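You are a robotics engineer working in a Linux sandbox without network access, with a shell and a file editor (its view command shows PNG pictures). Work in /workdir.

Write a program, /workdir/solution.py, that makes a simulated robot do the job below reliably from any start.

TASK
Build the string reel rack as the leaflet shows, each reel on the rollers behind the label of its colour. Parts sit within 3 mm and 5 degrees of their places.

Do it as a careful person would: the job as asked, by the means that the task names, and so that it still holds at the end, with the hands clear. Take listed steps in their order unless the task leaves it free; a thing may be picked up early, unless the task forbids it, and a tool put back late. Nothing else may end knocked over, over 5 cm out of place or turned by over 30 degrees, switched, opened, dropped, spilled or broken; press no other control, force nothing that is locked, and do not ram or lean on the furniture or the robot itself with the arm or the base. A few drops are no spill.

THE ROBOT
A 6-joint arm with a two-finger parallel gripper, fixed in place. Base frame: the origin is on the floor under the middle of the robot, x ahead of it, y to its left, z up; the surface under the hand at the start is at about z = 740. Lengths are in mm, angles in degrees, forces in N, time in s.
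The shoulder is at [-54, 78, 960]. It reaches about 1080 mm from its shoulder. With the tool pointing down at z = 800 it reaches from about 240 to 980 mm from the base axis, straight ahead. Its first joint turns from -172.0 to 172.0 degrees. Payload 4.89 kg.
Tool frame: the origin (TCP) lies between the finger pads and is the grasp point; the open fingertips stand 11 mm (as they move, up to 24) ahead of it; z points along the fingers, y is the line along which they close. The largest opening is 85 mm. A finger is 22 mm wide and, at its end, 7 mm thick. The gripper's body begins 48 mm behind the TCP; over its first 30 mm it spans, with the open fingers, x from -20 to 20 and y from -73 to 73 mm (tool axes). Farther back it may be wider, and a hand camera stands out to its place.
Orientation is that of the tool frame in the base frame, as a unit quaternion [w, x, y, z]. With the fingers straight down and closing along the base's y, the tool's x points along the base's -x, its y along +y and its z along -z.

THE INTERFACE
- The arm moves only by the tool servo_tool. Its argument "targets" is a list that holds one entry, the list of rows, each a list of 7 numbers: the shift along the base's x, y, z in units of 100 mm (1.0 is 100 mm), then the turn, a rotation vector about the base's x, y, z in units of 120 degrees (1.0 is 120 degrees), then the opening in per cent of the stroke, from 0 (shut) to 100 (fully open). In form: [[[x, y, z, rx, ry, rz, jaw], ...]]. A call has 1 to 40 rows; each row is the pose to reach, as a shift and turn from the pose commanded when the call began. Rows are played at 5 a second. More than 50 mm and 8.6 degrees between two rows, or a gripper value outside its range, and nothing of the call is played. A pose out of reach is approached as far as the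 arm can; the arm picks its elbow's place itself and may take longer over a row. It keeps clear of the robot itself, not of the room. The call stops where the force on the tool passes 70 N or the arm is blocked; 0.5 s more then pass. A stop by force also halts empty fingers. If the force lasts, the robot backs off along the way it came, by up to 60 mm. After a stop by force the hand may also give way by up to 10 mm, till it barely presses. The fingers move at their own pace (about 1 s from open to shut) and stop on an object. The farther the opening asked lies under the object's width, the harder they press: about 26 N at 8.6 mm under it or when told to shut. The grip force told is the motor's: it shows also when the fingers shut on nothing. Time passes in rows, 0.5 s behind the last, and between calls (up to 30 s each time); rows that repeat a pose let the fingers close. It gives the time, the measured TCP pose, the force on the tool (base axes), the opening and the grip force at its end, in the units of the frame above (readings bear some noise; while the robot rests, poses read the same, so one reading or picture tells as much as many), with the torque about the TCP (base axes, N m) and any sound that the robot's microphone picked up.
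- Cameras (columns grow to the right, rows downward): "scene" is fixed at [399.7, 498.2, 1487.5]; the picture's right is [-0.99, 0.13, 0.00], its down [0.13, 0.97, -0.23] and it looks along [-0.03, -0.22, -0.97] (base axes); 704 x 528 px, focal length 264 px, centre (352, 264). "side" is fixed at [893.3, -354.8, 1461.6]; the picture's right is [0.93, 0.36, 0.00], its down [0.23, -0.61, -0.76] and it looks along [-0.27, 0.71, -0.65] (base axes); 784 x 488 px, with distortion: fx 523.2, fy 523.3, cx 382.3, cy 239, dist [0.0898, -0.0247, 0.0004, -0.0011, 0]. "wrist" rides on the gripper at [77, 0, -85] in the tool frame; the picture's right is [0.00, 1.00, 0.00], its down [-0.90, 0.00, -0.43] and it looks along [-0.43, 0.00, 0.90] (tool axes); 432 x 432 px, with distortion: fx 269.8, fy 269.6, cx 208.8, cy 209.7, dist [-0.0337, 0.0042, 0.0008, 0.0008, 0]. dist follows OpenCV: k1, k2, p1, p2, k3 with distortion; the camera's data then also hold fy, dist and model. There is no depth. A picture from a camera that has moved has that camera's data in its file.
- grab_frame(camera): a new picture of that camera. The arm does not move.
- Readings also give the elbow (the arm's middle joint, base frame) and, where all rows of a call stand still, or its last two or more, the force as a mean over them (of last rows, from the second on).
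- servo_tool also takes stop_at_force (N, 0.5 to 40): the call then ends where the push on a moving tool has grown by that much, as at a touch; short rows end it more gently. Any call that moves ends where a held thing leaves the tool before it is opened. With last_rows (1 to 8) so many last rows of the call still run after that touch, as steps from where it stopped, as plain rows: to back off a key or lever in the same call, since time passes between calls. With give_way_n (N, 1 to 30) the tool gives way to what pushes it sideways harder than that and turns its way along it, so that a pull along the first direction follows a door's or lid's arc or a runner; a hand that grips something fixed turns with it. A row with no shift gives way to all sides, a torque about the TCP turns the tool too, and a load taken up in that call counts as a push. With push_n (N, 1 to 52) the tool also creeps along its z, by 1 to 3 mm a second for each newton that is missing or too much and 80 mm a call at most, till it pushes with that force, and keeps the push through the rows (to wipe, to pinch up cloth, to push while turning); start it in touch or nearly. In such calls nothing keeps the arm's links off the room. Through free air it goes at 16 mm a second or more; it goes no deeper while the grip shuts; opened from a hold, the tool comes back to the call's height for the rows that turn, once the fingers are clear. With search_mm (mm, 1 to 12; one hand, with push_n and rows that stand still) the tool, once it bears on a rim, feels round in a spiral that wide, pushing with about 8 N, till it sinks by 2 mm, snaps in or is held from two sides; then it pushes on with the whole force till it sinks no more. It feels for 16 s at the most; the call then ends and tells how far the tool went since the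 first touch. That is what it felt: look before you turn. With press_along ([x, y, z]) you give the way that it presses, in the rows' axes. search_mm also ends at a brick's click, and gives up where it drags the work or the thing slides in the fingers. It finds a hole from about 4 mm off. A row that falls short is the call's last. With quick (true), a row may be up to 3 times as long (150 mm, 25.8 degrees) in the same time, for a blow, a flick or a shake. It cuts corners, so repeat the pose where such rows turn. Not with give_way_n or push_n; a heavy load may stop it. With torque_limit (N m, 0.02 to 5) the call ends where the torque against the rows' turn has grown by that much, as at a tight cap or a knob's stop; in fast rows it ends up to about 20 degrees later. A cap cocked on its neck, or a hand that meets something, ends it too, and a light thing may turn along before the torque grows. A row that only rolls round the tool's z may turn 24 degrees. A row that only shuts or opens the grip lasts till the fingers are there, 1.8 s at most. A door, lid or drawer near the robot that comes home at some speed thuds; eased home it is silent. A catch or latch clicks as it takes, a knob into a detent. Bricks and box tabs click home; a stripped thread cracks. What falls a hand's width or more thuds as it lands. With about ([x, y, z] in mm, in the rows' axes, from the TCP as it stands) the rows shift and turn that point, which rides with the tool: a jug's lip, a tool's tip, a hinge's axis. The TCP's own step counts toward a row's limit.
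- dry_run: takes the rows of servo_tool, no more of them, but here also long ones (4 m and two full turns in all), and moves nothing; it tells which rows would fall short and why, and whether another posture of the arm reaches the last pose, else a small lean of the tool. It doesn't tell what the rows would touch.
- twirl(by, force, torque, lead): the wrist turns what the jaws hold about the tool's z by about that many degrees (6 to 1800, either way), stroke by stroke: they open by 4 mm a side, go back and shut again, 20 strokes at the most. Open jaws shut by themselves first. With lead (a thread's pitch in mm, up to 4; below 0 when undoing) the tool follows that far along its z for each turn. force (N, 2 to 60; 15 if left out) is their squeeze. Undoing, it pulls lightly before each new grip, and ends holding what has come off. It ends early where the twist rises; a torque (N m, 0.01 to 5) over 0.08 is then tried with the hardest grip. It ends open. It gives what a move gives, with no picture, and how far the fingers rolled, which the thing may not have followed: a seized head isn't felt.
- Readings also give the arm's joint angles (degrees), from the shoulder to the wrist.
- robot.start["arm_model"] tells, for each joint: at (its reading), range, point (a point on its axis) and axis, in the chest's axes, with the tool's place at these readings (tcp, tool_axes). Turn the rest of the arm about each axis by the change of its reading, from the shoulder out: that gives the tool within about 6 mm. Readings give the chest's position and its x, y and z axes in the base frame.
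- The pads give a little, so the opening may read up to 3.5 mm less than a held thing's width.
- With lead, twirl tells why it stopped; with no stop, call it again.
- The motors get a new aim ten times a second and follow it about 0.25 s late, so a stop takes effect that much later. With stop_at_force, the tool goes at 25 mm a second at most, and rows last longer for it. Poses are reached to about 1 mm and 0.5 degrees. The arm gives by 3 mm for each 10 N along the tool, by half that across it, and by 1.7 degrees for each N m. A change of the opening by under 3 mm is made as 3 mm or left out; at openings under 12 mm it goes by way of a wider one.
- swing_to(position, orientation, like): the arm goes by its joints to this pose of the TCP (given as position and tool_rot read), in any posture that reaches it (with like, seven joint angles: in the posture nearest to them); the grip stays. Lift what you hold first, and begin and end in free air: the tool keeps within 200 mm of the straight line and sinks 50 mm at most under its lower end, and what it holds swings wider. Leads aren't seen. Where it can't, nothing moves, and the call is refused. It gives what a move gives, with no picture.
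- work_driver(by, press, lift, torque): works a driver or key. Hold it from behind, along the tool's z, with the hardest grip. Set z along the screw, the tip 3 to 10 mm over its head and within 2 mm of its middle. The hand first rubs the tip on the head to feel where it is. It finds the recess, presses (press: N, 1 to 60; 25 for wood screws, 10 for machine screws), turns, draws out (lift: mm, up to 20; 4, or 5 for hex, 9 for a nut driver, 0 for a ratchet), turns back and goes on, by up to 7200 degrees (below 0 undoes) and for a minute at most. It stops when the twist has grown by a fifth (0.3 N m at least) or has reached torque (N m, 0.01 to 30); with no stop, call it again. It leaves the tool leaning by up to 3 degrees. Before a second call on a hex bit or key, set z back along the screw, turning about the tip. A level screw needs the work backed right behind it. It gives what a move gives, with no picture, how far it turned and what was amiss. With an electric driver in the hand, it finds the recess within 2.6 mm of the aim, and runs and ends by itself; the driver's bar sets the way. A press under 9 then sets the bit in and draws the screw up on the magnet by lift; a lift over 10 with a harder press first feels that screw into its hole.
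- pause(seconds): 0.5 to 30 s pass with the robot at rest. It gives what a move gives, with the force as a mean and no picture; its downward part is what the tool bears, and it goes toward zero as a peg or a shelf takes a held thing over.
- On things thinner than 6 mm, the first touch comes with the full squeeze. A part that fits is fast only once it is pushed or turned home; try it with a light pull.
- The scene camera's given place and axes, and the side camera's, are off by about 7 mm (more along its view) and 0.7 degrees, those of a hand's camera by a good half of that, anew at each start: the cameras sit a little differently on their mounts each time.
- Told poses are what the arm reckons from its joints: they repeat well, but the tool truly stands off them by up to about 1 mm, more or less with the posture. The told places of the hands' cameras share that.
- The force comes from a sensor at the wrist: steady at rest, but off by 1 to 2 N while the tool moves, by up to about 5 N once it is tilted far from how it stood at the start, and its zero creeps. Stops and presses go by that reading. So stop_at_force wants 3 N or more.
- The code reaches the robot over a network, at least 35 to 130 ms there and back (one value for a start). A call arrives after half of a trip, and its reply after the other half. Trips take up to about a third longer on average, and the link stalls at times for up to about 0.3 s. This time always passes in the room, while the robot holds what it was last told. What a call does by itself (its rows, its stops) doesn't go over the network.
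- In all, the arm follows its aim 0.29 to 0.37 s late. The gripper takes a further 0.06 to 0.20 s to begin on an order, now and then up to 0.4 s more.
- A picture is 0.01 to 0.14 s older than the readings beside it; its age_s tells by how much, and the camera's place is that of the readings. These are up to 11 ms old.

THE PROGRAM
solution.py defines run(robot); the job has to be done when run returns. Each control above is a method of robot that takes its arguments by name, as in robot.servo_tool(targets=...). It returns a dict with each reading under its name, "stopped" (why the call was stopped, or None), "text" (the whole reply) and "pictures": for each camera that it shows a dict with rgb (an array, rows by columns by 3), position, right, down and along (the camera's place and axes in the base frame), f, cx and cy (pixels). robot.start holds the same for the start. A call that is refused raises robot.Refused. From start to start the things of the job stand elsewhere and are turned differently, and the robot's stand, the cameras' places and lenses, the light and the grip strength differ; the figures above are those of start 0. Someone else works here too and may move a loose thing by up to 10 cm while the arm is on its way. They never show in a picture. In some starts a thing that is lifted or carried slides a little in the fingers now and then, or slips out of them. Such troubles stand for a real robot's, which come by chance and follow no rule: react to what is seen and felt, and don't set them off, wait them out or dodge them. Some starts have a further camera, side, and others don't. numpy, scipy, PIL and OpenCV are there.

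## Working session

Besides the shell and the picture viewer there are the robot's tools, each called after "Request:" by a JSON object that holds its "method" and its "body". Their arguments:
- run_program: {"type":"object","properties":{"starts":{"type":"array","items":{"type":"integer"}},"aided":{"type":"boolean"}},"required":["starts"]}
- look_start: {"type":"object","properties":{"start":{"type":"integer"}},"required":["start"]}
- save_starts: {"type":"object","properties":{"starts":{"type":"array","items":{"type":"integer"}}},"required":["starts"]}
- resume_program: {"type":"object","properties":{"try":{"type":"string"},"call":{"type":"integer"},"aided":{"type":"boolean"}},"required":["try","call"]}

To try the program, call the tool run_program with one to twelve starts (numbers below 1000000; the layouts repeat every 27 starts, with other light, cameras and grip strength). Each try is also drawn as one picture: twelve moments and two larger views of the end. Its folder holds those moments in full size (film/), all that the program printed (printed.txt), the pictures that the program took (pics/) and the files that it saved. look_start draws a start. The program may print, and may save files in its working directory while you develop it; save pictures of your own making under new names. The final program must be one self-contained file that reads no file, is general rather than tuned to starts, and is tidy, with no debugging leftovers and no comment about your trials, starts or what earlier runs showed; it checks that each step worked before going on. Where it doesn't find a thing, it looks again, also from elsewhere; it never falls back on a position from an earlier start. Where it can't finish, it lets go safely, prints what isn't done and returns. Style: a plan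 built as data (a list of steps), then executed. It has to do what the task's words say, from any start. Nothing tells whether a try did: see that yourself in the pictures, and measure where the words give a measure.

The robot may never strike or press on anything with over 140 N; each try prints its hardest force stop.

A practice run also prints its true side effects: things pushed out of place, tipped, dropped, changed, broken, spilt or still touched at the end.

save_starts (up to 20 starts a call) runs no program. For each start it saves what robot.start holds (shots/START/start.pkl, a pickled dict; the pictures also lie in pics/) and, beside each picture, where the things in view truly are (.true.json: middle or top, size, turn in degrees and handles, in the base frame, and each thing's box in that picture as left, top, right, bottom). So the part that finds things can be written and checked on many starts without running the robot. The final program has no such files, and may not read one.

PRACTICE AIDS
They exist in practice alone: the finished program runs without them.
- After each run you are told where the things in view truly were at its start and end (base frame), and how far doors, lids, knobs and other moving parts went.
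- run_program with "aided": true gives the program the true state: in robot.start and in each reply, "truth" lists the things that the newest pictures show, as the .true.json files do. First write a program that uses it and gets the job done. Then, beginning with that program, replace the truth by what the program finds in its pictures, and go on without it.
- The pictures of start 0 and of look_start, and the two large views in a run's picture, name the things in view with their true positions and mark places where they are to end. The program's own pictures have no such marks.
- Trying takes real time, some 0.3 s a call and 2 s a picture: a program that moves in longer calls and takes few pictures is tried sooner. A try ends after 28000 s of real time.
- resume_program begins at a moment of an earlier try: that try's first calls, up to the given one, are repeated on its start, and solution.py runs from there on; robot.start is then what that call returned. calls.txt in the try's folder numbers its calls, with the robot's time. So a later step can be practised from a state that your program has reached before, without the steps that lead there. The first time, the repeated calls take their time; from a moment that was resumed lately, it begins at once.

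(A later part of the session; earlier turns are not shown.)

View /workdir/dev/m0.png

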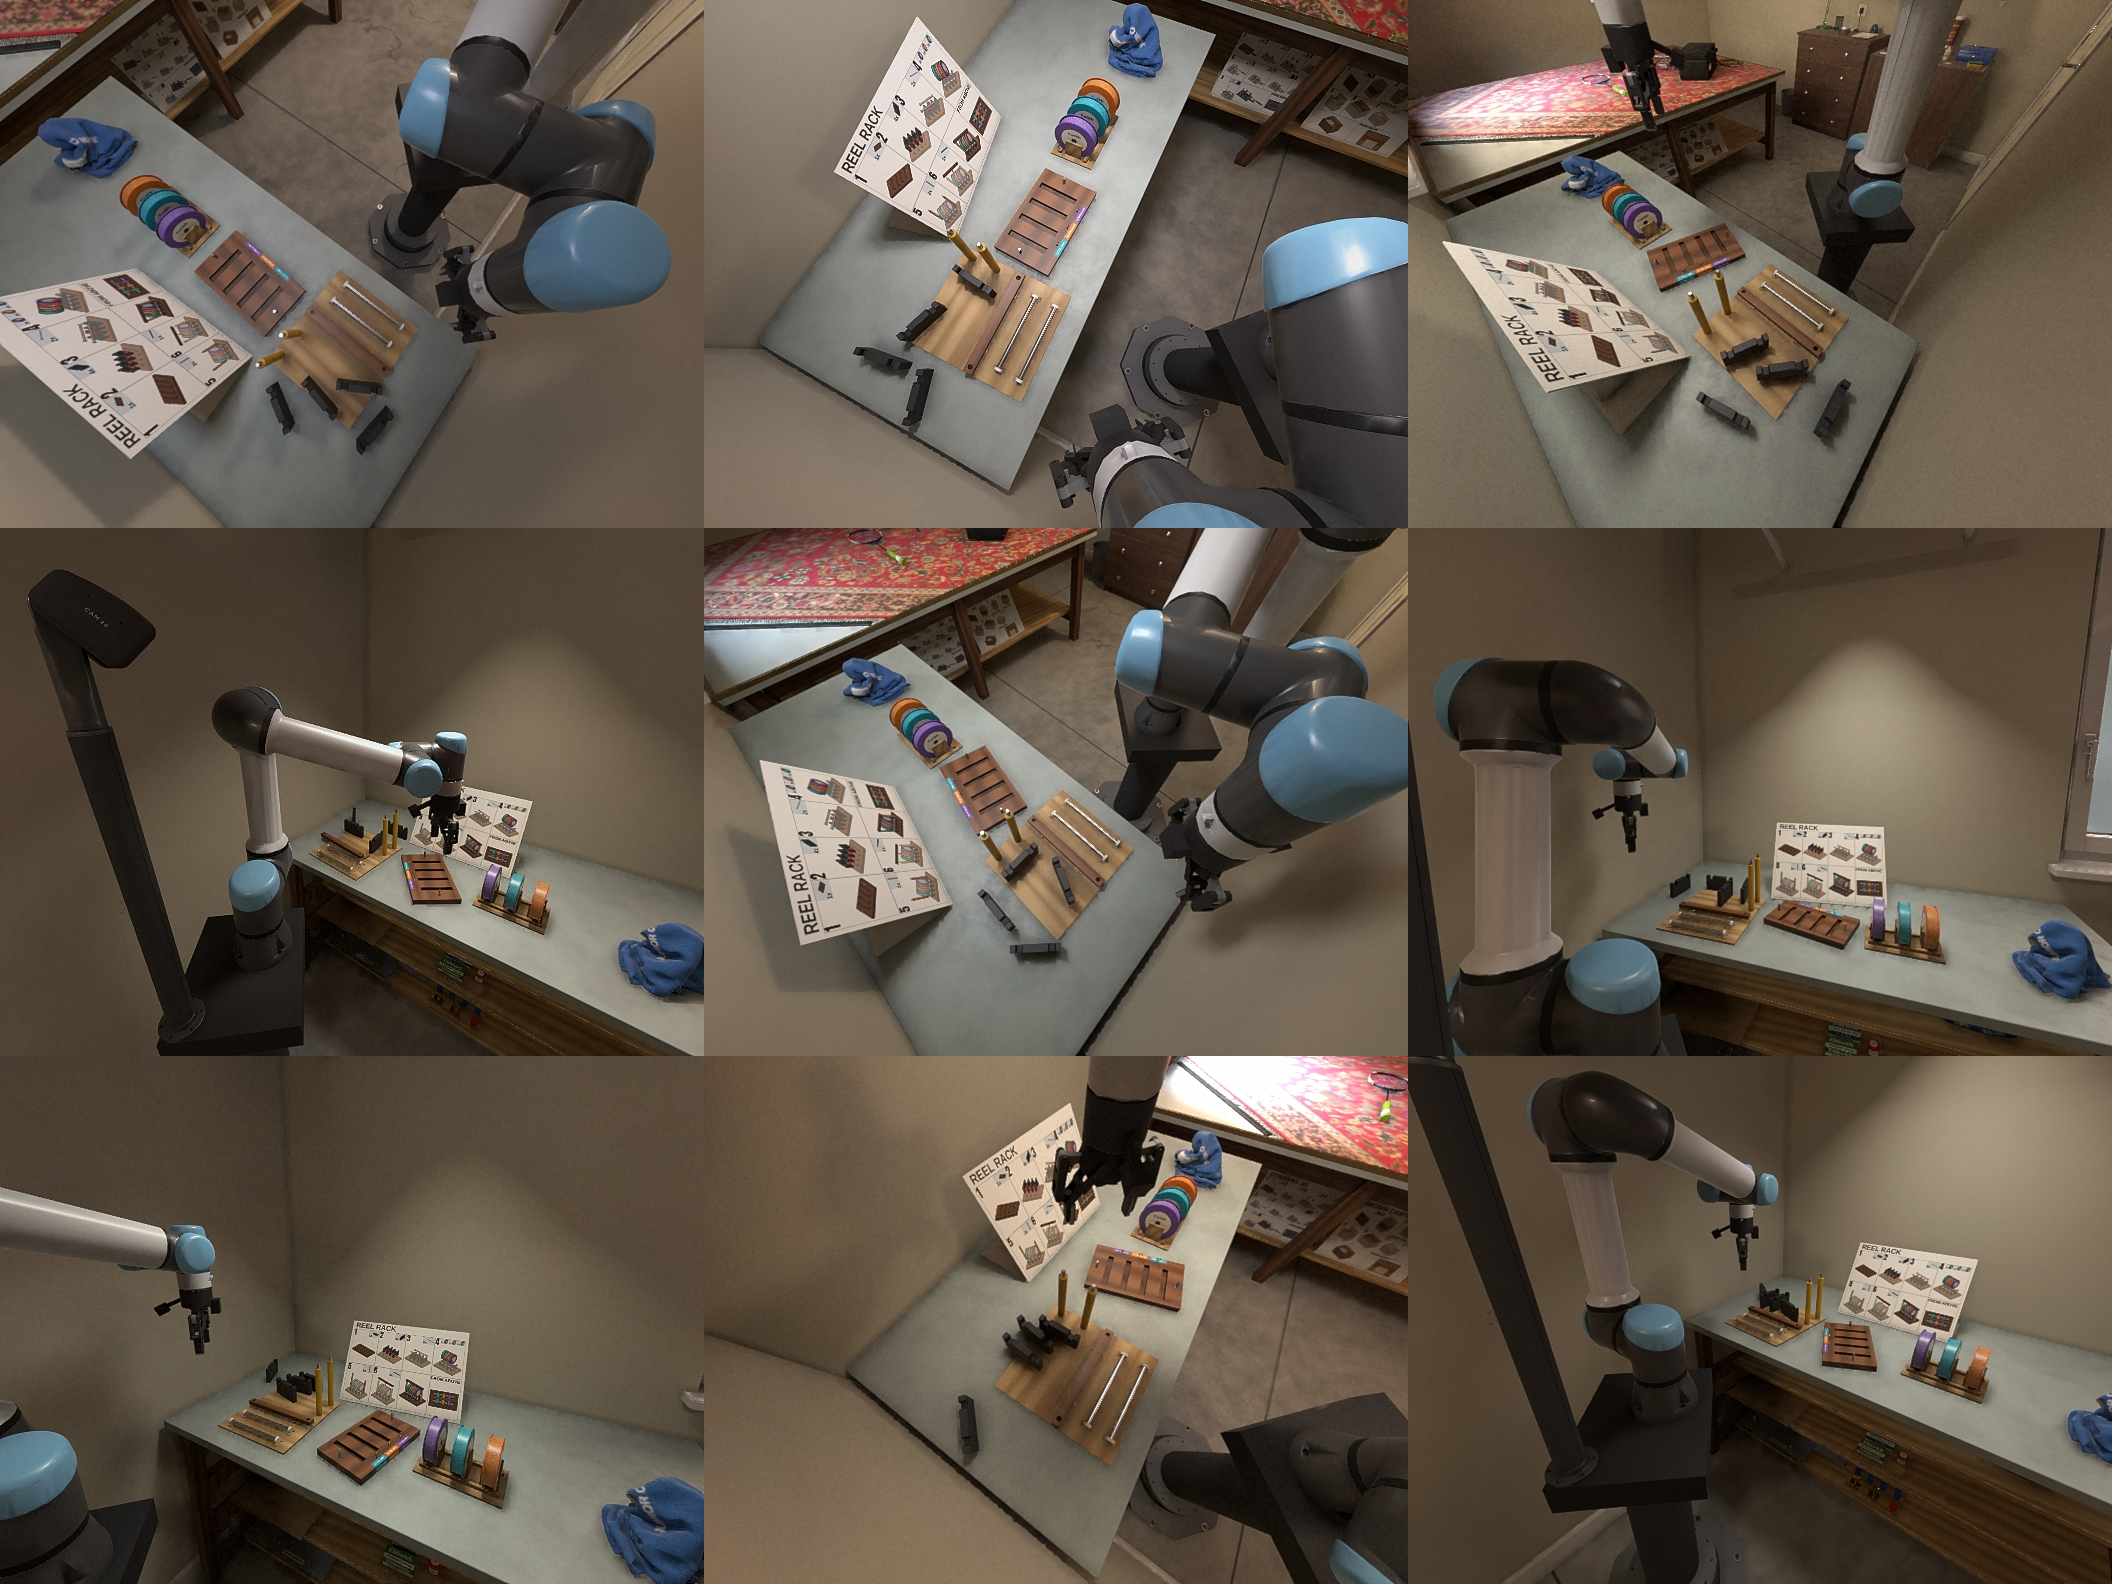

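```bash
cd /workdir && cat > dev/tab2.py <<'E'
import json,pickle,numpy as np
def truth(s):
    T={}
    for c in ['scene','side','wrist']:
        try: t=json.load(open(f'/workdir/shots/{s}/pics/000_{c}.true.json'))['things']
        except: continue
        for x in t: T.setdefault((x['name'],tuple(x['centre'])),x)
    return [T[k] for k in sorted(T)]
if __name__=='__main__':
  for s in range(27):
    out=[]
    for x in truth(s):
        n={'black divider':'D','orange string reel':'O','purple string reel':'P','teal string reel':'T','rack parts board':'pb','reel board':'rb','reel rack base':'BASE','steel roller':'R','wooden top bar':'bar','yellow upright':'U'}.get(x['name'],x['name'])
        if n in('rb','T'):continue
        c=x['centre']
        out.append(f"{n}({c[0]:.0f},{c[1]:.0f}"+(f",{c[2]:.0f}" if n in('D','bar') else '')+(f";{x['yaw']:.0f}" if n not in 'UO' else '')+")")
    print(s,' '.join(out))
E
python3 dev/tab2.py
```

```text
0 D(381,744,770;128) D(405,644,778;76) D(502,655,778;36) D(600,666,770;20) O(916,82) P(820,184;-135) pb(430,543;-45) BASE(667,343;-48) R(339,453;-135) R(378,491;-135) bar(419,532,763;-45) U(545,499) U(595,548)
1 D(245,806,770;-117) D(349,867,770;143) D(399,762,778;-154) D(453,624,778;128) O(846,153) P(750,255;-135) pb(359,614;-45) BASE(565,403;-48) R(269,523;-135) R(308,562;-135) bar(349,603,763;-45) U(474,569) U(524,619)
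2 D(258,592,770;-41) D(351,517,778;94) D(428,469,778;-70) D(474,584,770;-118) O(846,-59) P(750,43;-135) BASE(579,150;-154) R(269,311;-135) R(308,350;-135) bar(349,391,763;-45) U(474,357) U(524,407)
3 D(387,644,778;-141) D(406,775,770;171) D(470,510,778;-41) D(584,613,770;-140) O(881,47) P(785,149;-135) BASE(617,281;-97) R(281,426;-140) R(323,462;-140) bar(317,538,763;-54) U(490,453) U(544,498)
4 D(390,511,778;21) D(454,654,770;91) D(496,463,778;-45) D(549,574,770;44) O(881,-24) P(785,78;-135) pb(395,437;-45) BASE(629,222;123) R(304,347;-135) R(343,385;-135) bar(384,426,763;-45) U(510,392) U(559,442)
5 D(322,801,770;129) D(454,643,778;-44) D(468,754,770;-132) D(529,632,778;145) O(881,118) P(785,219;-135) pb(393,577;-44) BASE(653,374;122) R(304,485;-134) R(342,525;-134) bar(383,566,763;-44) U(509,534) U(558,584)
6 D(425,768,770;-21) D(467,564,778;28) D(517,594,778;-136) D(564,616,770;37) O(905,16) P(816,125;-139) pb(446,462;-46) BASE(678,235;31) R(355,373;-136) R(394,411;-136) bar(435,452,763;-46) U(561,417) U(611,466)
7 D(298,661,770;93) D(428,523,778;130) D(460,428,778;-45) D(465,487,778;125) O(846,-59) P(750,43;-135) pb(359,402;-45) BASE(601,164;59) reel rack leaflet(863,384;-48) R(269,311;-135) R(308,350;-135) bar(349,391,763;-45) U(474,357) U(524,407)
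8 D(373,744,770;5) D(392,664,778;-49) D(429,622,778;-49) D(454,533,778;-159) O(881,47) P(785,149;-135) pb(399,518;-49) BASE(612,297;-107) R(302,435;-139) R(343,471;-139) bar(387,509,763;-49) U(510,465) U(563,511)
9 D(366,817,770;-52) D(373,606,778;154) D(460,581,778;-46) D(473,706,770;-134) O(846,82) P(750,184;-135) pb(345,542;-46) BASE(600,341;112) R(252,454;-136) R(292,492;-136) bar(334,532,763;-46) U(459,495) U(510,543)
10 D(444,683,778;130) D(474,769,778;-64) D(540,614,778;-47) D(601,709,770;51) O(952,117) P(856,219;-135) BASE(674,328;145) R(345,503;-137) R(385,541;-137) bar(427,581,763;-47) U(552,543) U(603,591)
11 D(259,790,770;-26) D(346,684,778;-45) D(381,639,778;-53) D(468,731,770;-32) O(772,131) P(704,254;-149) BASE(515,350;35) R(233,488;-135) R(272,527;-135) bar(293,550,759;-45) U(439,534) U(488,583)
12 D(287,704,770;87) D(390,623,778;160) D(449,590,778;-49) D(560,628,770;31) O(881,47) P(785,149;-135) pb(395,508;-45) BASE(598,266;76) R(304,417;-135) R(343,456;-135) bar(384,497,763;-45) U(510,463) U(559,513)
13 D(389,746,778;138) D(445,643,778;-50) D(481,600,778;-50) D(526,737,770;-140) O(881,118) P(785,219;-135) pb(378,583;-50) BASE(619,377;-48) R(280,501;-140) R(322,536;-140) bar(376,568,763;125) U(489,529) U(542,574)
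14 D(410,761,770;-101) D(520,667,778;146) D(527,574,778;-45) D(546,518,778;-66) O(952,47) P(856,149;-135) pb(465,508;-45) BASE(679,262;-23) R(375,417;-135) R(414,456;-135) bar(455,497,763;-45) U(580,463) U(630,513)
15 D(482,764,770;142) D(486,624,778;59) D(554,663,778;39) D(654,681,770;-160) O(987,82) P(891,184;-135) pb(501,543;-45) BASE(730,339;122) R(410,453;-135) R(449,492;-135) bar(490,533,763;-45) U(616,499) U(665,548)
16 D(255,796,770;-137) D(370,891,770;136) D(452,733,778;102) D(481,652,778;-46) O(846,153) P(750,255;-135) pb(380,627;-46) BASE(575,361;-108) R(289,537;-136) R(328,576;-136) bar(369,616,763;-46) U(495,581) U(545,630)
17 D(315,615,752;-45) D(425,450,778;145) D(460,428,778;-45) D(520,532,770;-176) O(846,-59) P(750,42;-135) pb(359,402;-45) BASE(570,157;138) R(269,311;-135) R(308,350;-135) bar(349,391,763;-45) U(474,357) U(524,407)
18 D(459,710,770;95) D(464,550,778;86) D(566,463,778;-45) D(620,561,770;55) O(952,-24) P(856,78;-135) BASE(715,235;-43) R(375,347;-135) R(414,385;-135) bar(455,426,763;-45) U(581,392) U(630,442)
19 D(309,775,770;0) D(421,609,778;-45) D(447,748,770;179) D(499,599,778;-58) O(846,82) P(750,184;-135) pb(359,543;-45) BASE(529,279;-140) R(269,453;-135) R(308,491;-135) bar(349,532,763;-45) U(474,499) U(524,548)
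20 D(429,828,770;-36) D(432,690,778;-14) D(520,650,778;136) D(535,575,778;-40) O(916,82) P(820,184;-135) pb(436,540;-40) BASE(687,306;49) R(354,442;-130) R(389,484;-130) bar(427,529,763;-40) U(555,506) U(600,559)
21 D(339,746,770;-99) D(484,651,778;133) D(528,593,778;112) D(576,686,770;36) O(916,82) P(820,184;-135) pb(430,543;-45) BASE(640,331;-105) R(339,453;-135) R(378,491;-135) bar(419,532,763;-45) U(545,499) U(595,548)
22 D(363,529,778;37) D(391,717,770;-25) D(435,598,778;108) D(492,466,778;-29) O(881,-24) P(785,78;-135) pb(400,435;-41) BASE(610,214;58) R(315,340;-131) R(351,381;-131) bar(390,424,763;-41) U(517,398) U(564,451)
23 D(176,734,770;-28) D(351,687,778;128) D(352,617,778;-43) D(392,579,778;-43) O(775,82) P(679,184;-135) pb(292,549;-43) BASE(499,326;-42) R(204,456;-133) R(242,496;-133) bar(282,538,763;-43) U(409,508) U(457,559)
24 D(318,730,770;-159) D(350,539,778;-45) D(411,637,770;-117) D(435,491,778;-1) O(810,-24) P(714,78;-135) pb(329,433;-45) BASE(512,157;-35) R(239,342;-135) R(277,381;-135) bar(318,422,763;-45) U(444,389) U(494,439)
25 D(351,679,770;-164) D(412,617,778;-45) D(496,549,778;50) D(574,623,770;83) O(916,11) P(820,113;-135) BASE(619,242;-123) R(339,382;-135) R(378,421;-135) bar(419,462,763;-45) U(545,428) U(595,477)
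26 D(392,772,770;0) D(461,650,778;-44) D(498,578,778;-71) D(531,718,770;46) O(883,104) P(802,218;-143) pb(440,544;-44) BASE(669,332;52) R(350,453;-134) R(389,492;-134) bar(430,533,763;-44) U(556,501) U(605,551)
```

```bash
cd /workdir && python3 - <<'E'
import sys; sys.path.insert(0,'dev')
from tab2 import truth
for s in range(27):
    for x in truth(s):
        exp={'black divider':0,'steel roller':90,'wooden top bar':0,'yellow upright':0,'reel rack base':0}.get(x['name'])
        if 'reel' in x['name'] and 'string' in x['name']: exp=90
        if exp is not None and x['tilt']!=exp: print(s,x)
        if 'leaf' in x['name']: print(s,x)
        if set(x)-{'name','centre','size','yaw','tilt','foot_top_z','box'}: print(s,x)
E
python3 -c "
from PIL import Image
W=Image.new('RGB',(784*2,488*3))
for i,s in enumerate([3,11,13,17,6,26]):
    W.paste(Image.open(f'/workdir/shots/{s}/pics/000_side.png'),((i%2)*784,(i//2)*488))
W.save('/workdir/dev/a.png')
"
```

```text
7 {'name': 'reel rack leaflet', 'centre': [863.0, 384.0, 873.0], 'size': [420.0, 193.0, 265.0], 'yaw': -48.0, 'tilt': 0, 'foot_top_z': [740.0, 1005.0], 'box': [258, 47, 396, 227]}
11 {'name': 'wooden top bar', 'centre': [293.0, 550.0, 759.0], 'size': [260.0, 24.0, 14.0], 'yaw': -45.0, 'tilt': 23, 'foot_top_z': [748.0, 770.0], 'box': [353, 285, 384, 402]}
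17 {'name': 'black divider', 'centre': [315.0, 615.0, 752.0], 'size': [16.0, 110.0, 60.0], 'yaw': -45.0, 'tilt': 94, 'foot_top_z': [740.0, 765.0], 'box': [351, 367, 414, 435]}
```

View /workdir/dev/a.png

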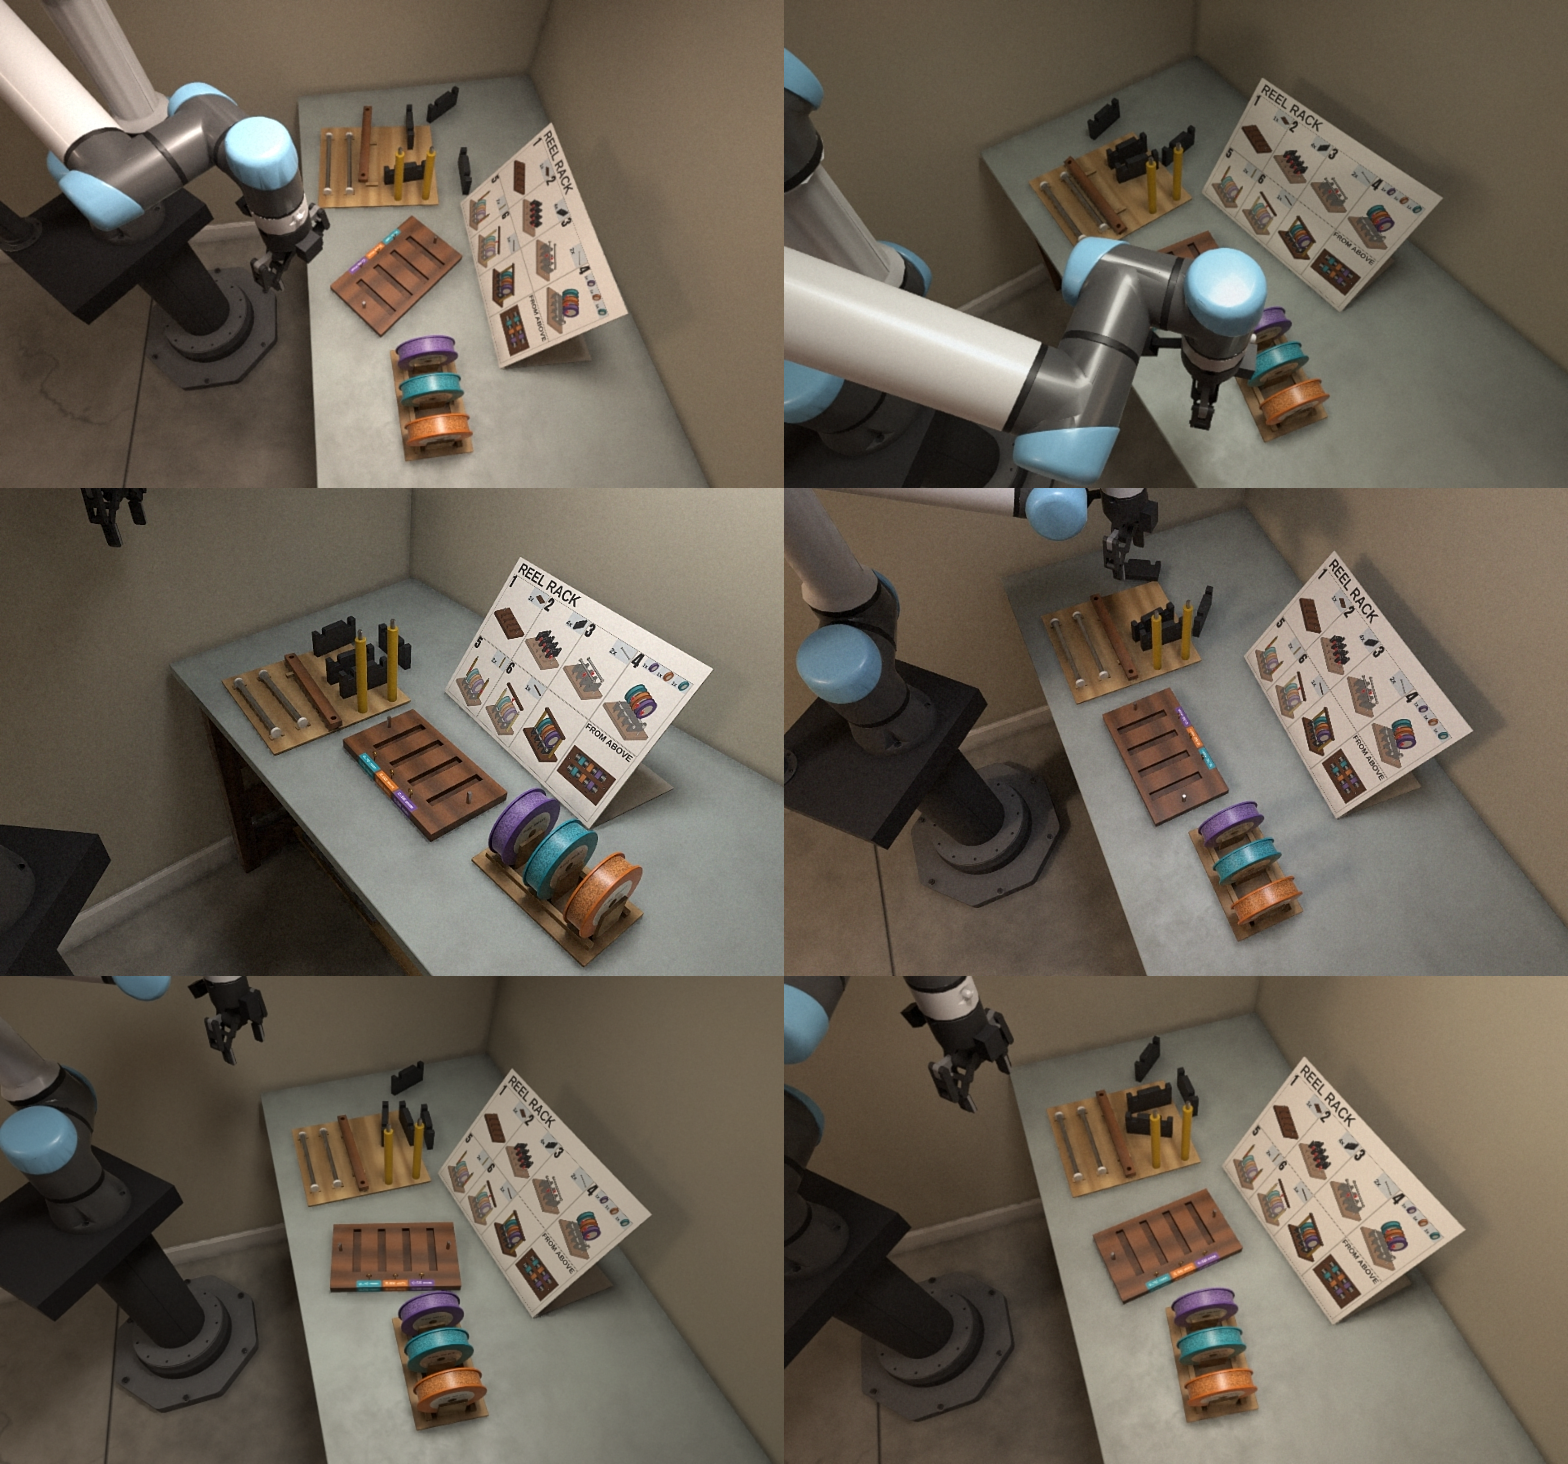

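```bash
cd /workdir && cat > dev/lib0.py <<'E'
import numpy as np, pickle, json
from scipy.spatial.transform import Rotation as Rot
R0=np.diag([-1.,1.,-1.])
def Rz(a): return Rot.from_euler('z',a,degrees=True).as_matrix()
def down(yaw,pitch=0): return Rz(yaw)@Rot.from_euler('y',-pitch,degrees=True).as_matrix()@R0
def q2R(q): return Rot.from_quat([q[1],q[2],q[3],q[0]]).as_matrix()
class Arm:
    def __init__(s,robot):
        s.r=robot; s.last=robot.start; s.p=np.array(robot.start['position'],float); s.R=q2R(robot.start['tool_rot']); s.jaw=100; s.n=0; s.log=[]
    def go(s,p=None,R=None,jaw=None,step=45,hold=0,**kw):
        p=s.p if p is None else np.array(p,float); R=s.R if R is None else R; jaw=s.jaw if jaw is None else jaw
        d=p-s.p; rv=Rot.from_matrix(R@s.R.T).as_rotvec(degrees=True)
        n=int(max(1,np.ceil(np.linalg.norm(d)/step),np.ceil(np.linalg.norm(rv)/8)))
        rows=[[*(d*k/n/100),*(rv*k/n/120),jaw] for k in range(1,n+1)]
        rows+=[rows[-1]]*hold
        r=s.r.servo_tool(targets=[[[float(x) for x in row] for row in rows]],**kw)
        s.last=r; s.jaw=jaw
        if r['stopped']:
            print('STOP',r['stopped']); s.p=np.array(r['position']); s.R=q2R(r['tool_rot'])
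        else: s.p=p; s.R=R
        return r
    def shot(s,tag=''):
        r=s.r.grab_frame(camera='wrist'); s.log.append((tag,{k:v for k,v in r.items()},{k:v for k,v in s.last.items() if k!='pictures'})); return r
    def look(s,target,dist,yaw,pitch,tag=''):
        R=down(yaw,pitch); al=R@np.array([-.43,0,.903]); cam=np.array(target)-al*dist; p=cam-R@np.array([77,0,-85])
        s.go(p,R); print(tag,np.round(p),s.last['position'],s.last['joint angles']); return s.shot(tag)
E
cat dev/lib0.py > solution.py; cat >> solution.py <<'E'
def run(robot):
    a=Arm(robot)
    r=a.go([400,400,1100],down(45))
    print(r['text']); print(r.keys(), r['pictures'].keys())
    r=a.look([900,540,873],330,42,20,'leaf'); print(r['text']); print(r.keys()); print(r.get('truth'))
    a.look([830,610,900],210,42,20,'leaf1')
    a.look([970,470,900],210,42,20,'leaf2')
    a.look([930,430,820],210,42,20,'leaf3')
    a.look([800,580,820],210,42,10,'leaf4')
    a.go([667,343,1050],down(45))
    a.look([667,343,763],300,42,-25,'base')
    a.look([667,343,763],220,42,10,'base2')
    a.go([667,343,1050],down(45))
    a.look([867,132,808],260,45,0,'reels')
    a.look([820,184,808],220,-20,25,'reels2')
    a.go([667,343,1080],down(45))
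    a.look([570,520,900],220,45,0,'up')
    a.go([450,500,1080],down(45))
    a.look([380,490,760],270,45,-20,'rollers')
    a.look([380,490,760],190,45,20,'rollers2')
    a.go([350,600,1000],down(45))
    a.look([381,744,770],200,128,10,'div')
    a.look([381,744,770],200,38,-10,'div2')
    pickle.dump(a.log,open('log.pkl','wb'))
E
```

```text
(no output)
```

Request:
{"method": "run_program", "body": {"starts": [0], "aided": true}}

```text
start 0: the program ran to its end; ended at 44 s after 34 calls; force stops 0; side effects: none; picture: runs/004_start0/film.png
truly, at the start (base frame, mm): reel rack base middle [667.0, 343.0, 763.0], turned -48.0 degrees; black divider middle [405.0, 644.0, 778.0], turned 76.0 degrees; black divider middle [381.0, 744.0, 770.0], turned 128.0 degrees; black divider middle [502.0, 655.0, 778.0], turned 36.0 degrees; black divider middle [600.0, 666.0, 770.0], turned 20.0 degrees; steel roller middle [339.0, 453.0, 758.0], turned -135.0 degrees; yellow upright middle [545.0, 499.0, 841.0], turned -45.0 degrees; steel roller middle [378.0, 491.0, 758.0], turned -135.0 degrees; yellow upright middle [595.0, 548.0, 841.0], turned -45.0 degrees; wooden top bar middle [419.0, 532.0, 763.0], turned -45.0 degrees; teal string reel middle [867.0, 132.0, 808.0], turned -135.0 degrees; orange string reel middle [916.0, 82.0, 808.0], turned -135.0 degrees; purple string reel middle [820.0, 184.0, 808.0], turned -135.0 degrees; rack parts board middle [430.0, 543.0, 754.0], turned -45.0 degrees
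truly, at the end (base frame, mm): reel rack base middle [667.0, 343.0, 763.0], turned -48.0 degrees; black divider middle [405.0, 644.0, 778.0], turned 76.0 degrees; black divider middle [381.0, 744.0, 770.0], turned 128.0 degrees; black divider middle [502.0, 655.0, 778.0], turned 36.0 degrees; black divider middle [600.0, 666.0, 770.0], turned 20.0 degrees; steel roller middle [339.0, 453.0, 758.0], turned -135.0 degrees; yellow upright middle [545.0, 499.0, 841.0], turned -45.0 degrees; steel roller middle [378.0, 491.0, 758.0], turned -135.0 degrees; yellow upright middle [595.0, 548.0, 841.0], turned -45.0 degrees; wooden top bar middle [419.0, 532.0, 763.0], turned -45.0 degrees; teal string reel middle [867.0, 132.0, 808.0], turned -135.0 degrees; orange string reel middle [916.0, 82.0, 808.0], turned -135.0 degrees; purple string reel middle [820.0, 184.0, 808.0], turned -135.0 degrees; rack parts board middle [430.0, 543.0, 754.0], turned -45.0 degrees
p_z': [747.0, 768.0]}, {'name': 'yellow upright', 'centre': [545.0, 499.0, 841.0], 'size': [20.0, 20.0, 186.0], 'yaw': -45.0, 'tilt': 0, 'foot_top_z': [748.0, 934.0]}, {'name': 'steel roller', 'centre': [378.0, 491.0, 758.0], 'size': [20.0, 20.0, 193.0], 'yaw': -135.0, 'tilt': 90, 'foot_top_z': [747.0, 768.0]}, {'name': 'yellow upright', 'centre': [595.0, 548.0, 841.0], 'size': [20.0, 20.0, 186.0], 'yaw': -45.0, 'tilt': 0, 'foot_top_z': [748.0, 934.0]}, {'name': 'wooden top bar', 'centre': [419.0, 532.0, 763.0], 'size': [260.0, 24.0, 14.0], 'yaw': -45.0, 'tilt': 0, 'foot_top_z': [756.0, 770.0]}, {'name': 'teal string reel', 'centre': [867.0, 132.0, 808.0], 'size': [120.0, 120.0, 30.0], 'yaw': -135.0, 'tilt': 90, 'foot_top_z': [746.0, 870.0]}, {'name': 'orange string reel', 'centre': [916.0, 82.0, 808.0], 'size':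 [120.0, 120.0, 30.0], 'yaw': -135.0, 'tilt': 90, 'foot_top_z': [746.0, 870.0]}, {'name': 'purple string reel', 'centre': [820.0, 184.0, 808.0], 'size': [120.0, 120.0, 30.0], 'yaw': -135.0, 'tilt': 90, 'foot_top_z': [746.0, 870.0]}, {'name': 'reel rack leaflet', 'centre': [893.0, 474.0, 873.0], 'size': [420.0, 193.0, 265.0], 'yaw': -42.0, 'tilt': 0, 'foot_top_z': [740.0, 1005.0]}, {'name': 'reel board', 'centre': [868.0, 133.0, 771.0], 'size': [210.0, 130.0, 63.0], 'yaw': -45.0, 'tilt': 0, 'foot_top_z': [740.0, 803.0]}]
leaf1 [794. 578. 994.] [793.6, 578.2, 993.5] [28.8, 56.5, 0.0, 34.4, 110.4, 85.5, -12.5]
leaf2 [934. 438. 994.] [918.7, 450.4, 992.9] [17.7, 73.3, 0.0, 1.1, 92.8, 81.9, -23.0]
leaf3 [894. 398. 914.] [878.5, 410.8, 912.7] [15.9, 55.3, 0.0, 48.3, 121.7, 81.4, -24.7]
leaf4 [777. 559. 921.] [761.1, 571.9, 920.5] [30.1, 58.6, 0.0, 37.4, 106.0, 88.0, -11.7]
base [690. 364. 953.] [674.8, 377.4, 952.7] [23.5, 50.3, 0.0, 42.6, 69.3, 97.9, -17.1]
base2 [639. 318. 872.] [623.9, 331.5, 871.8] [17.0, 27.0, 0.0, 101.7, 137.9, 85.7, -24.6]
reels [842. 107. 958.] [827.1, 121.2, 957.3] [-1.0, 41.2, 0.0, 60.7, 102.2, 90.0, -45.9]
reels2 [760. 206. 904.] [743.7, 219.9, 903.2] [11.5, 31.4, 0.0, 96.1, 149.5, 103.1, 28.9]
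up [ 558.  508. 1014.] [542.4, 519.9, 1012.7] [36.3, 29.7, 0.0, 71.2, 101.2, 90.0, -8.7]
rollers [392. 502. 923.] [377.2, 515.6, 922.3] [45.6, 30.3, 0.0, 81.2, 91.4, 90.0, 0.6]
rollers2 [356. 466. 840.] [340.5, 479.4, 839.2] [45.9, 20.1, 0.0, 126.3, 166.4, 90.4, 0.9]
div [397. 724. 863.] [381.2, 736.8, 861.7] [53.9, 47.3, 0.0, 65.7, 115.7, 80.2, -74.0]
div2 [387. 749. 866.] [371.6, 762.2, 864.8] [57.5, 58.8, 0.0, 40.0, 89.5, 86.9, 19.5]
```

```bash
cd /workdir; ls runs/004_start0 runs/004_start0/pics | head -80; head -c 2500 runs/004_start0/printed.txt; cat runs/004_start0/calls.txt | head -20
```

```text
runs/004_start0:
calls.txt
film
film.png
log.pkl
pics
printed.txt
solution.py

runs/004_start0/pics:
000_scene.json
000_scene.png
000_side.json
000_side.png
000_wrist.json
000_wrist.png
003_wrist.json
003_wrist.png
006_wrist.json
006_wrist.png
008_wrist.json
008_wrist.png
010_wrist.json
010_wrist.png
013_wrist.json
013_wrist.png
016_wrist.json
016_wrist.png
019_wrist.json
019_wrist.png
022_wrist.json
022_wrist.png
025_wrist.json
025_wrist.png
029_wrist.json
029_wrist.png
032_wrist.json
032_wrist.png
035_wrist.json
035_wrist.png
038_wrist.json
038_wrist.png
041_wrist.json
041_wrist.png
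time_s: 1.9
position: [400.5, 399.3, 1100.0]
tool_rot: [-0.002, -0.381, 0.925, -0.001]
wrist_force: [0.0, -0.4, -0.2]
ft_torque: [0.06, 0.0, -0.01]
grip_width: 85.0
grasp_force: 0.0
joint angles: [34.8, 2.5, 0.0, 93.7, 96.0, 90.0, -10.0]
elbow: [71.0, 16.1, 1384.9]
joints allow a turn about the tool's z of: [180.0, -160.0]
chest position: [0.3, -0.1, 959.8]
chest axes: [[1.0, -0.0001, -0.0001], [0.0001, 1.0, 0.0], [0.0001, 0.0, 1.0]]
dict_keys(['stopped', 'text', 'time_s', 'position', 'tool_rot', 'wrist_force', 'ft_torque', 'grip_width', 'grasp_force', 'joint angles', 'elbow', "joints allow a turn about the tool's z of", 'chest position', 'chest axes', 'truth', 'pictures']) dict_keys([])
leaf [ 801.  450. 1051.] [800.3, 450.3, 1050.3] [20.3, 42.7, 0.0, 51.1, 112.3, 82.6, -20.6]
taken
dict_keys(['stopped', 'text', 'taken', 'truth', 'pictures'])
[{'name': 'reel rack base', 'centre': [667.0, 343.0, 763.0], 'size': [270.0, 162.0, 46.0], 'yaw': -48.0, 'tilt': 0, 'foot_top_z': [740.0, 786.0]}, {'name': 'black divider', 'centre': [405.0, 644.0, 778.0], 'size': [16.0, 110.0, 60.0], 'yaw': 76.0, 'tilt': 0, 'foot_top_z': [748.0, 808.0]}, {'name': 'black divider', 'centre': [381.0, 744.0, 770.0], 'size': [16.0, 110.0, 60.0], 'yaw': 128.0, 'tilt': 0, 'foot_top_z': [740.0, 800.0]}, {'name': 'black divider', 'centre': [502.0, 655.0, 778.0], 'size': [16.0, 110.0, 60.0], 'yaw': 36.0, 'tilt': 0, 'foot_top_z': [748.0, 808.0]}, {'name': 'black divider', 'centre': [600.0, 666.0, 770.0], 'size': [16.0, 110.0, 60.0], 'yaw': 20.0, 'tilt': 0, 'foot_top_z': [740.0, 800.0]}, {'name': 'steel roller', 'centre': [339.0, 453.0, 758.0], 'size': [20.0, 20.0, 193.0], 'yaw': -135.0, 'tilt': 90, 'foot_top_z': [747.0, 768.0]}, {'name': 'yellow upright', 'centre': [545.0, 499.0, 841.0], 'size': [20.0, 20.0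, 186.0], 'yaw': -45.0, 'tilt': 0, 'foot_top_z': [748.0, 934.0]}, {'name': 'steel roller', 'centre': [378.0, 491.0, 758.0], 'size': [20.0, 20.0, 193.0], 'yaw': -135.0, 'tilt': 90, 'foot_top_z': [747.0, 768.0]}, {'name': 'yellow upright', 'centre': [595.0, 548.0, 841.0], 'size': [20.0, 20.0, 186.0], 'yaw': -45.0, 'tilt': 0, 'foot_top_z': [748.0, 934.0]}, {'name': 'wooden top bar', 'centre': [419.0, 532.0, 763.0], 'size': [260.0, 24.0, 14.0], 'yaw': -45.0, 'tilt': 0, 'foot_top_z': [756.0, 770.0]}, {'name': 'teal string reel', 'centre': [867.0, 132.0, 808.0], 'size': [120.0, 120.0, 30.0], 'yaw': -135.0, 'tilt': 90, 'foot_top_z': [746.0, 870.0]}, {'name': 'orange string reel', 'centre': [916.0, 1 1.9 s servo_tool
2 4.6 s servo_tool
3 4.7 s grab_frame
4 6.2 s servo_tool
5 6.2 s grab_frame
6 8.1 s servo_tool
7 8.2 s grab_frame
8 9.7 s servo_tool
9 9.8 s grab_frame
10 11.5 s servo_tool
11 11.7 s grab_frame
12 13.8 s servo_tool
13 15.2 s servo_tool
14 15.3 s grab_frame
15 17.0 s servo_tool
16 17.1 s grab_frame
17 18.8 s servo_tool
18 21.8 s servo_tool
19 21.8 s grab_frame
20 24.3 s servo_tool
```

```bash
cd /workdir && cat > dev/mont.py <<'E'
import sys,pickle,cv2,numpy as np
def mont(ims,cols,scale,out,tags=None):
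    ims=[cv2.resize(np.ascontiguousarray(i),None,fx=scale,fy=scale,interpolation=cv2.INTER_CUBIC) for i in ims]
    h=max(i.shape[0] for i in ims);w=max(i.shape[1] for i in ims);rows=-(-len(ims)//cols)
    W=np.zeros((rows*h,cols*w,3),np.uint8)
    for k,i in enumerate(ims):
        if i.ndim==2:i=np.dstack([i]*3)
        if tags: cv2.putText(i,str(tags[k]),(5,18),0,0.6,(255,255,0),2)
        W[k//cols*h:k//cols*h+i.shape[0],k%cols*w:k%cols*w+i.shape[1]]=i
    cv2.imwrite(out,W[...,::-1])
if __name__=='__main__':
    L=pickle.load(open(sys.argv[1],'rb')); sel=sys.argv[4:]
    L=[l for l in L if not sel or l[0] in sel]
    mont([l[1]['pictures']['wrist']['rgb'] for l in L],int(sys.argv[2]),float(sys.argv[3]),'/workdir/dev/a.png',[l[0] for l in L])
E
python3 dev/mont.py runs/004_start0/log.pkl 2 2 leaf leaf1 leaf2 leaf3; cp dev/a.png dev/b.png;  python3 dev/mont.py runs/004_start0/log.pkl 2 2 leaf4 base base2 reels
```

```text
(no output)
```

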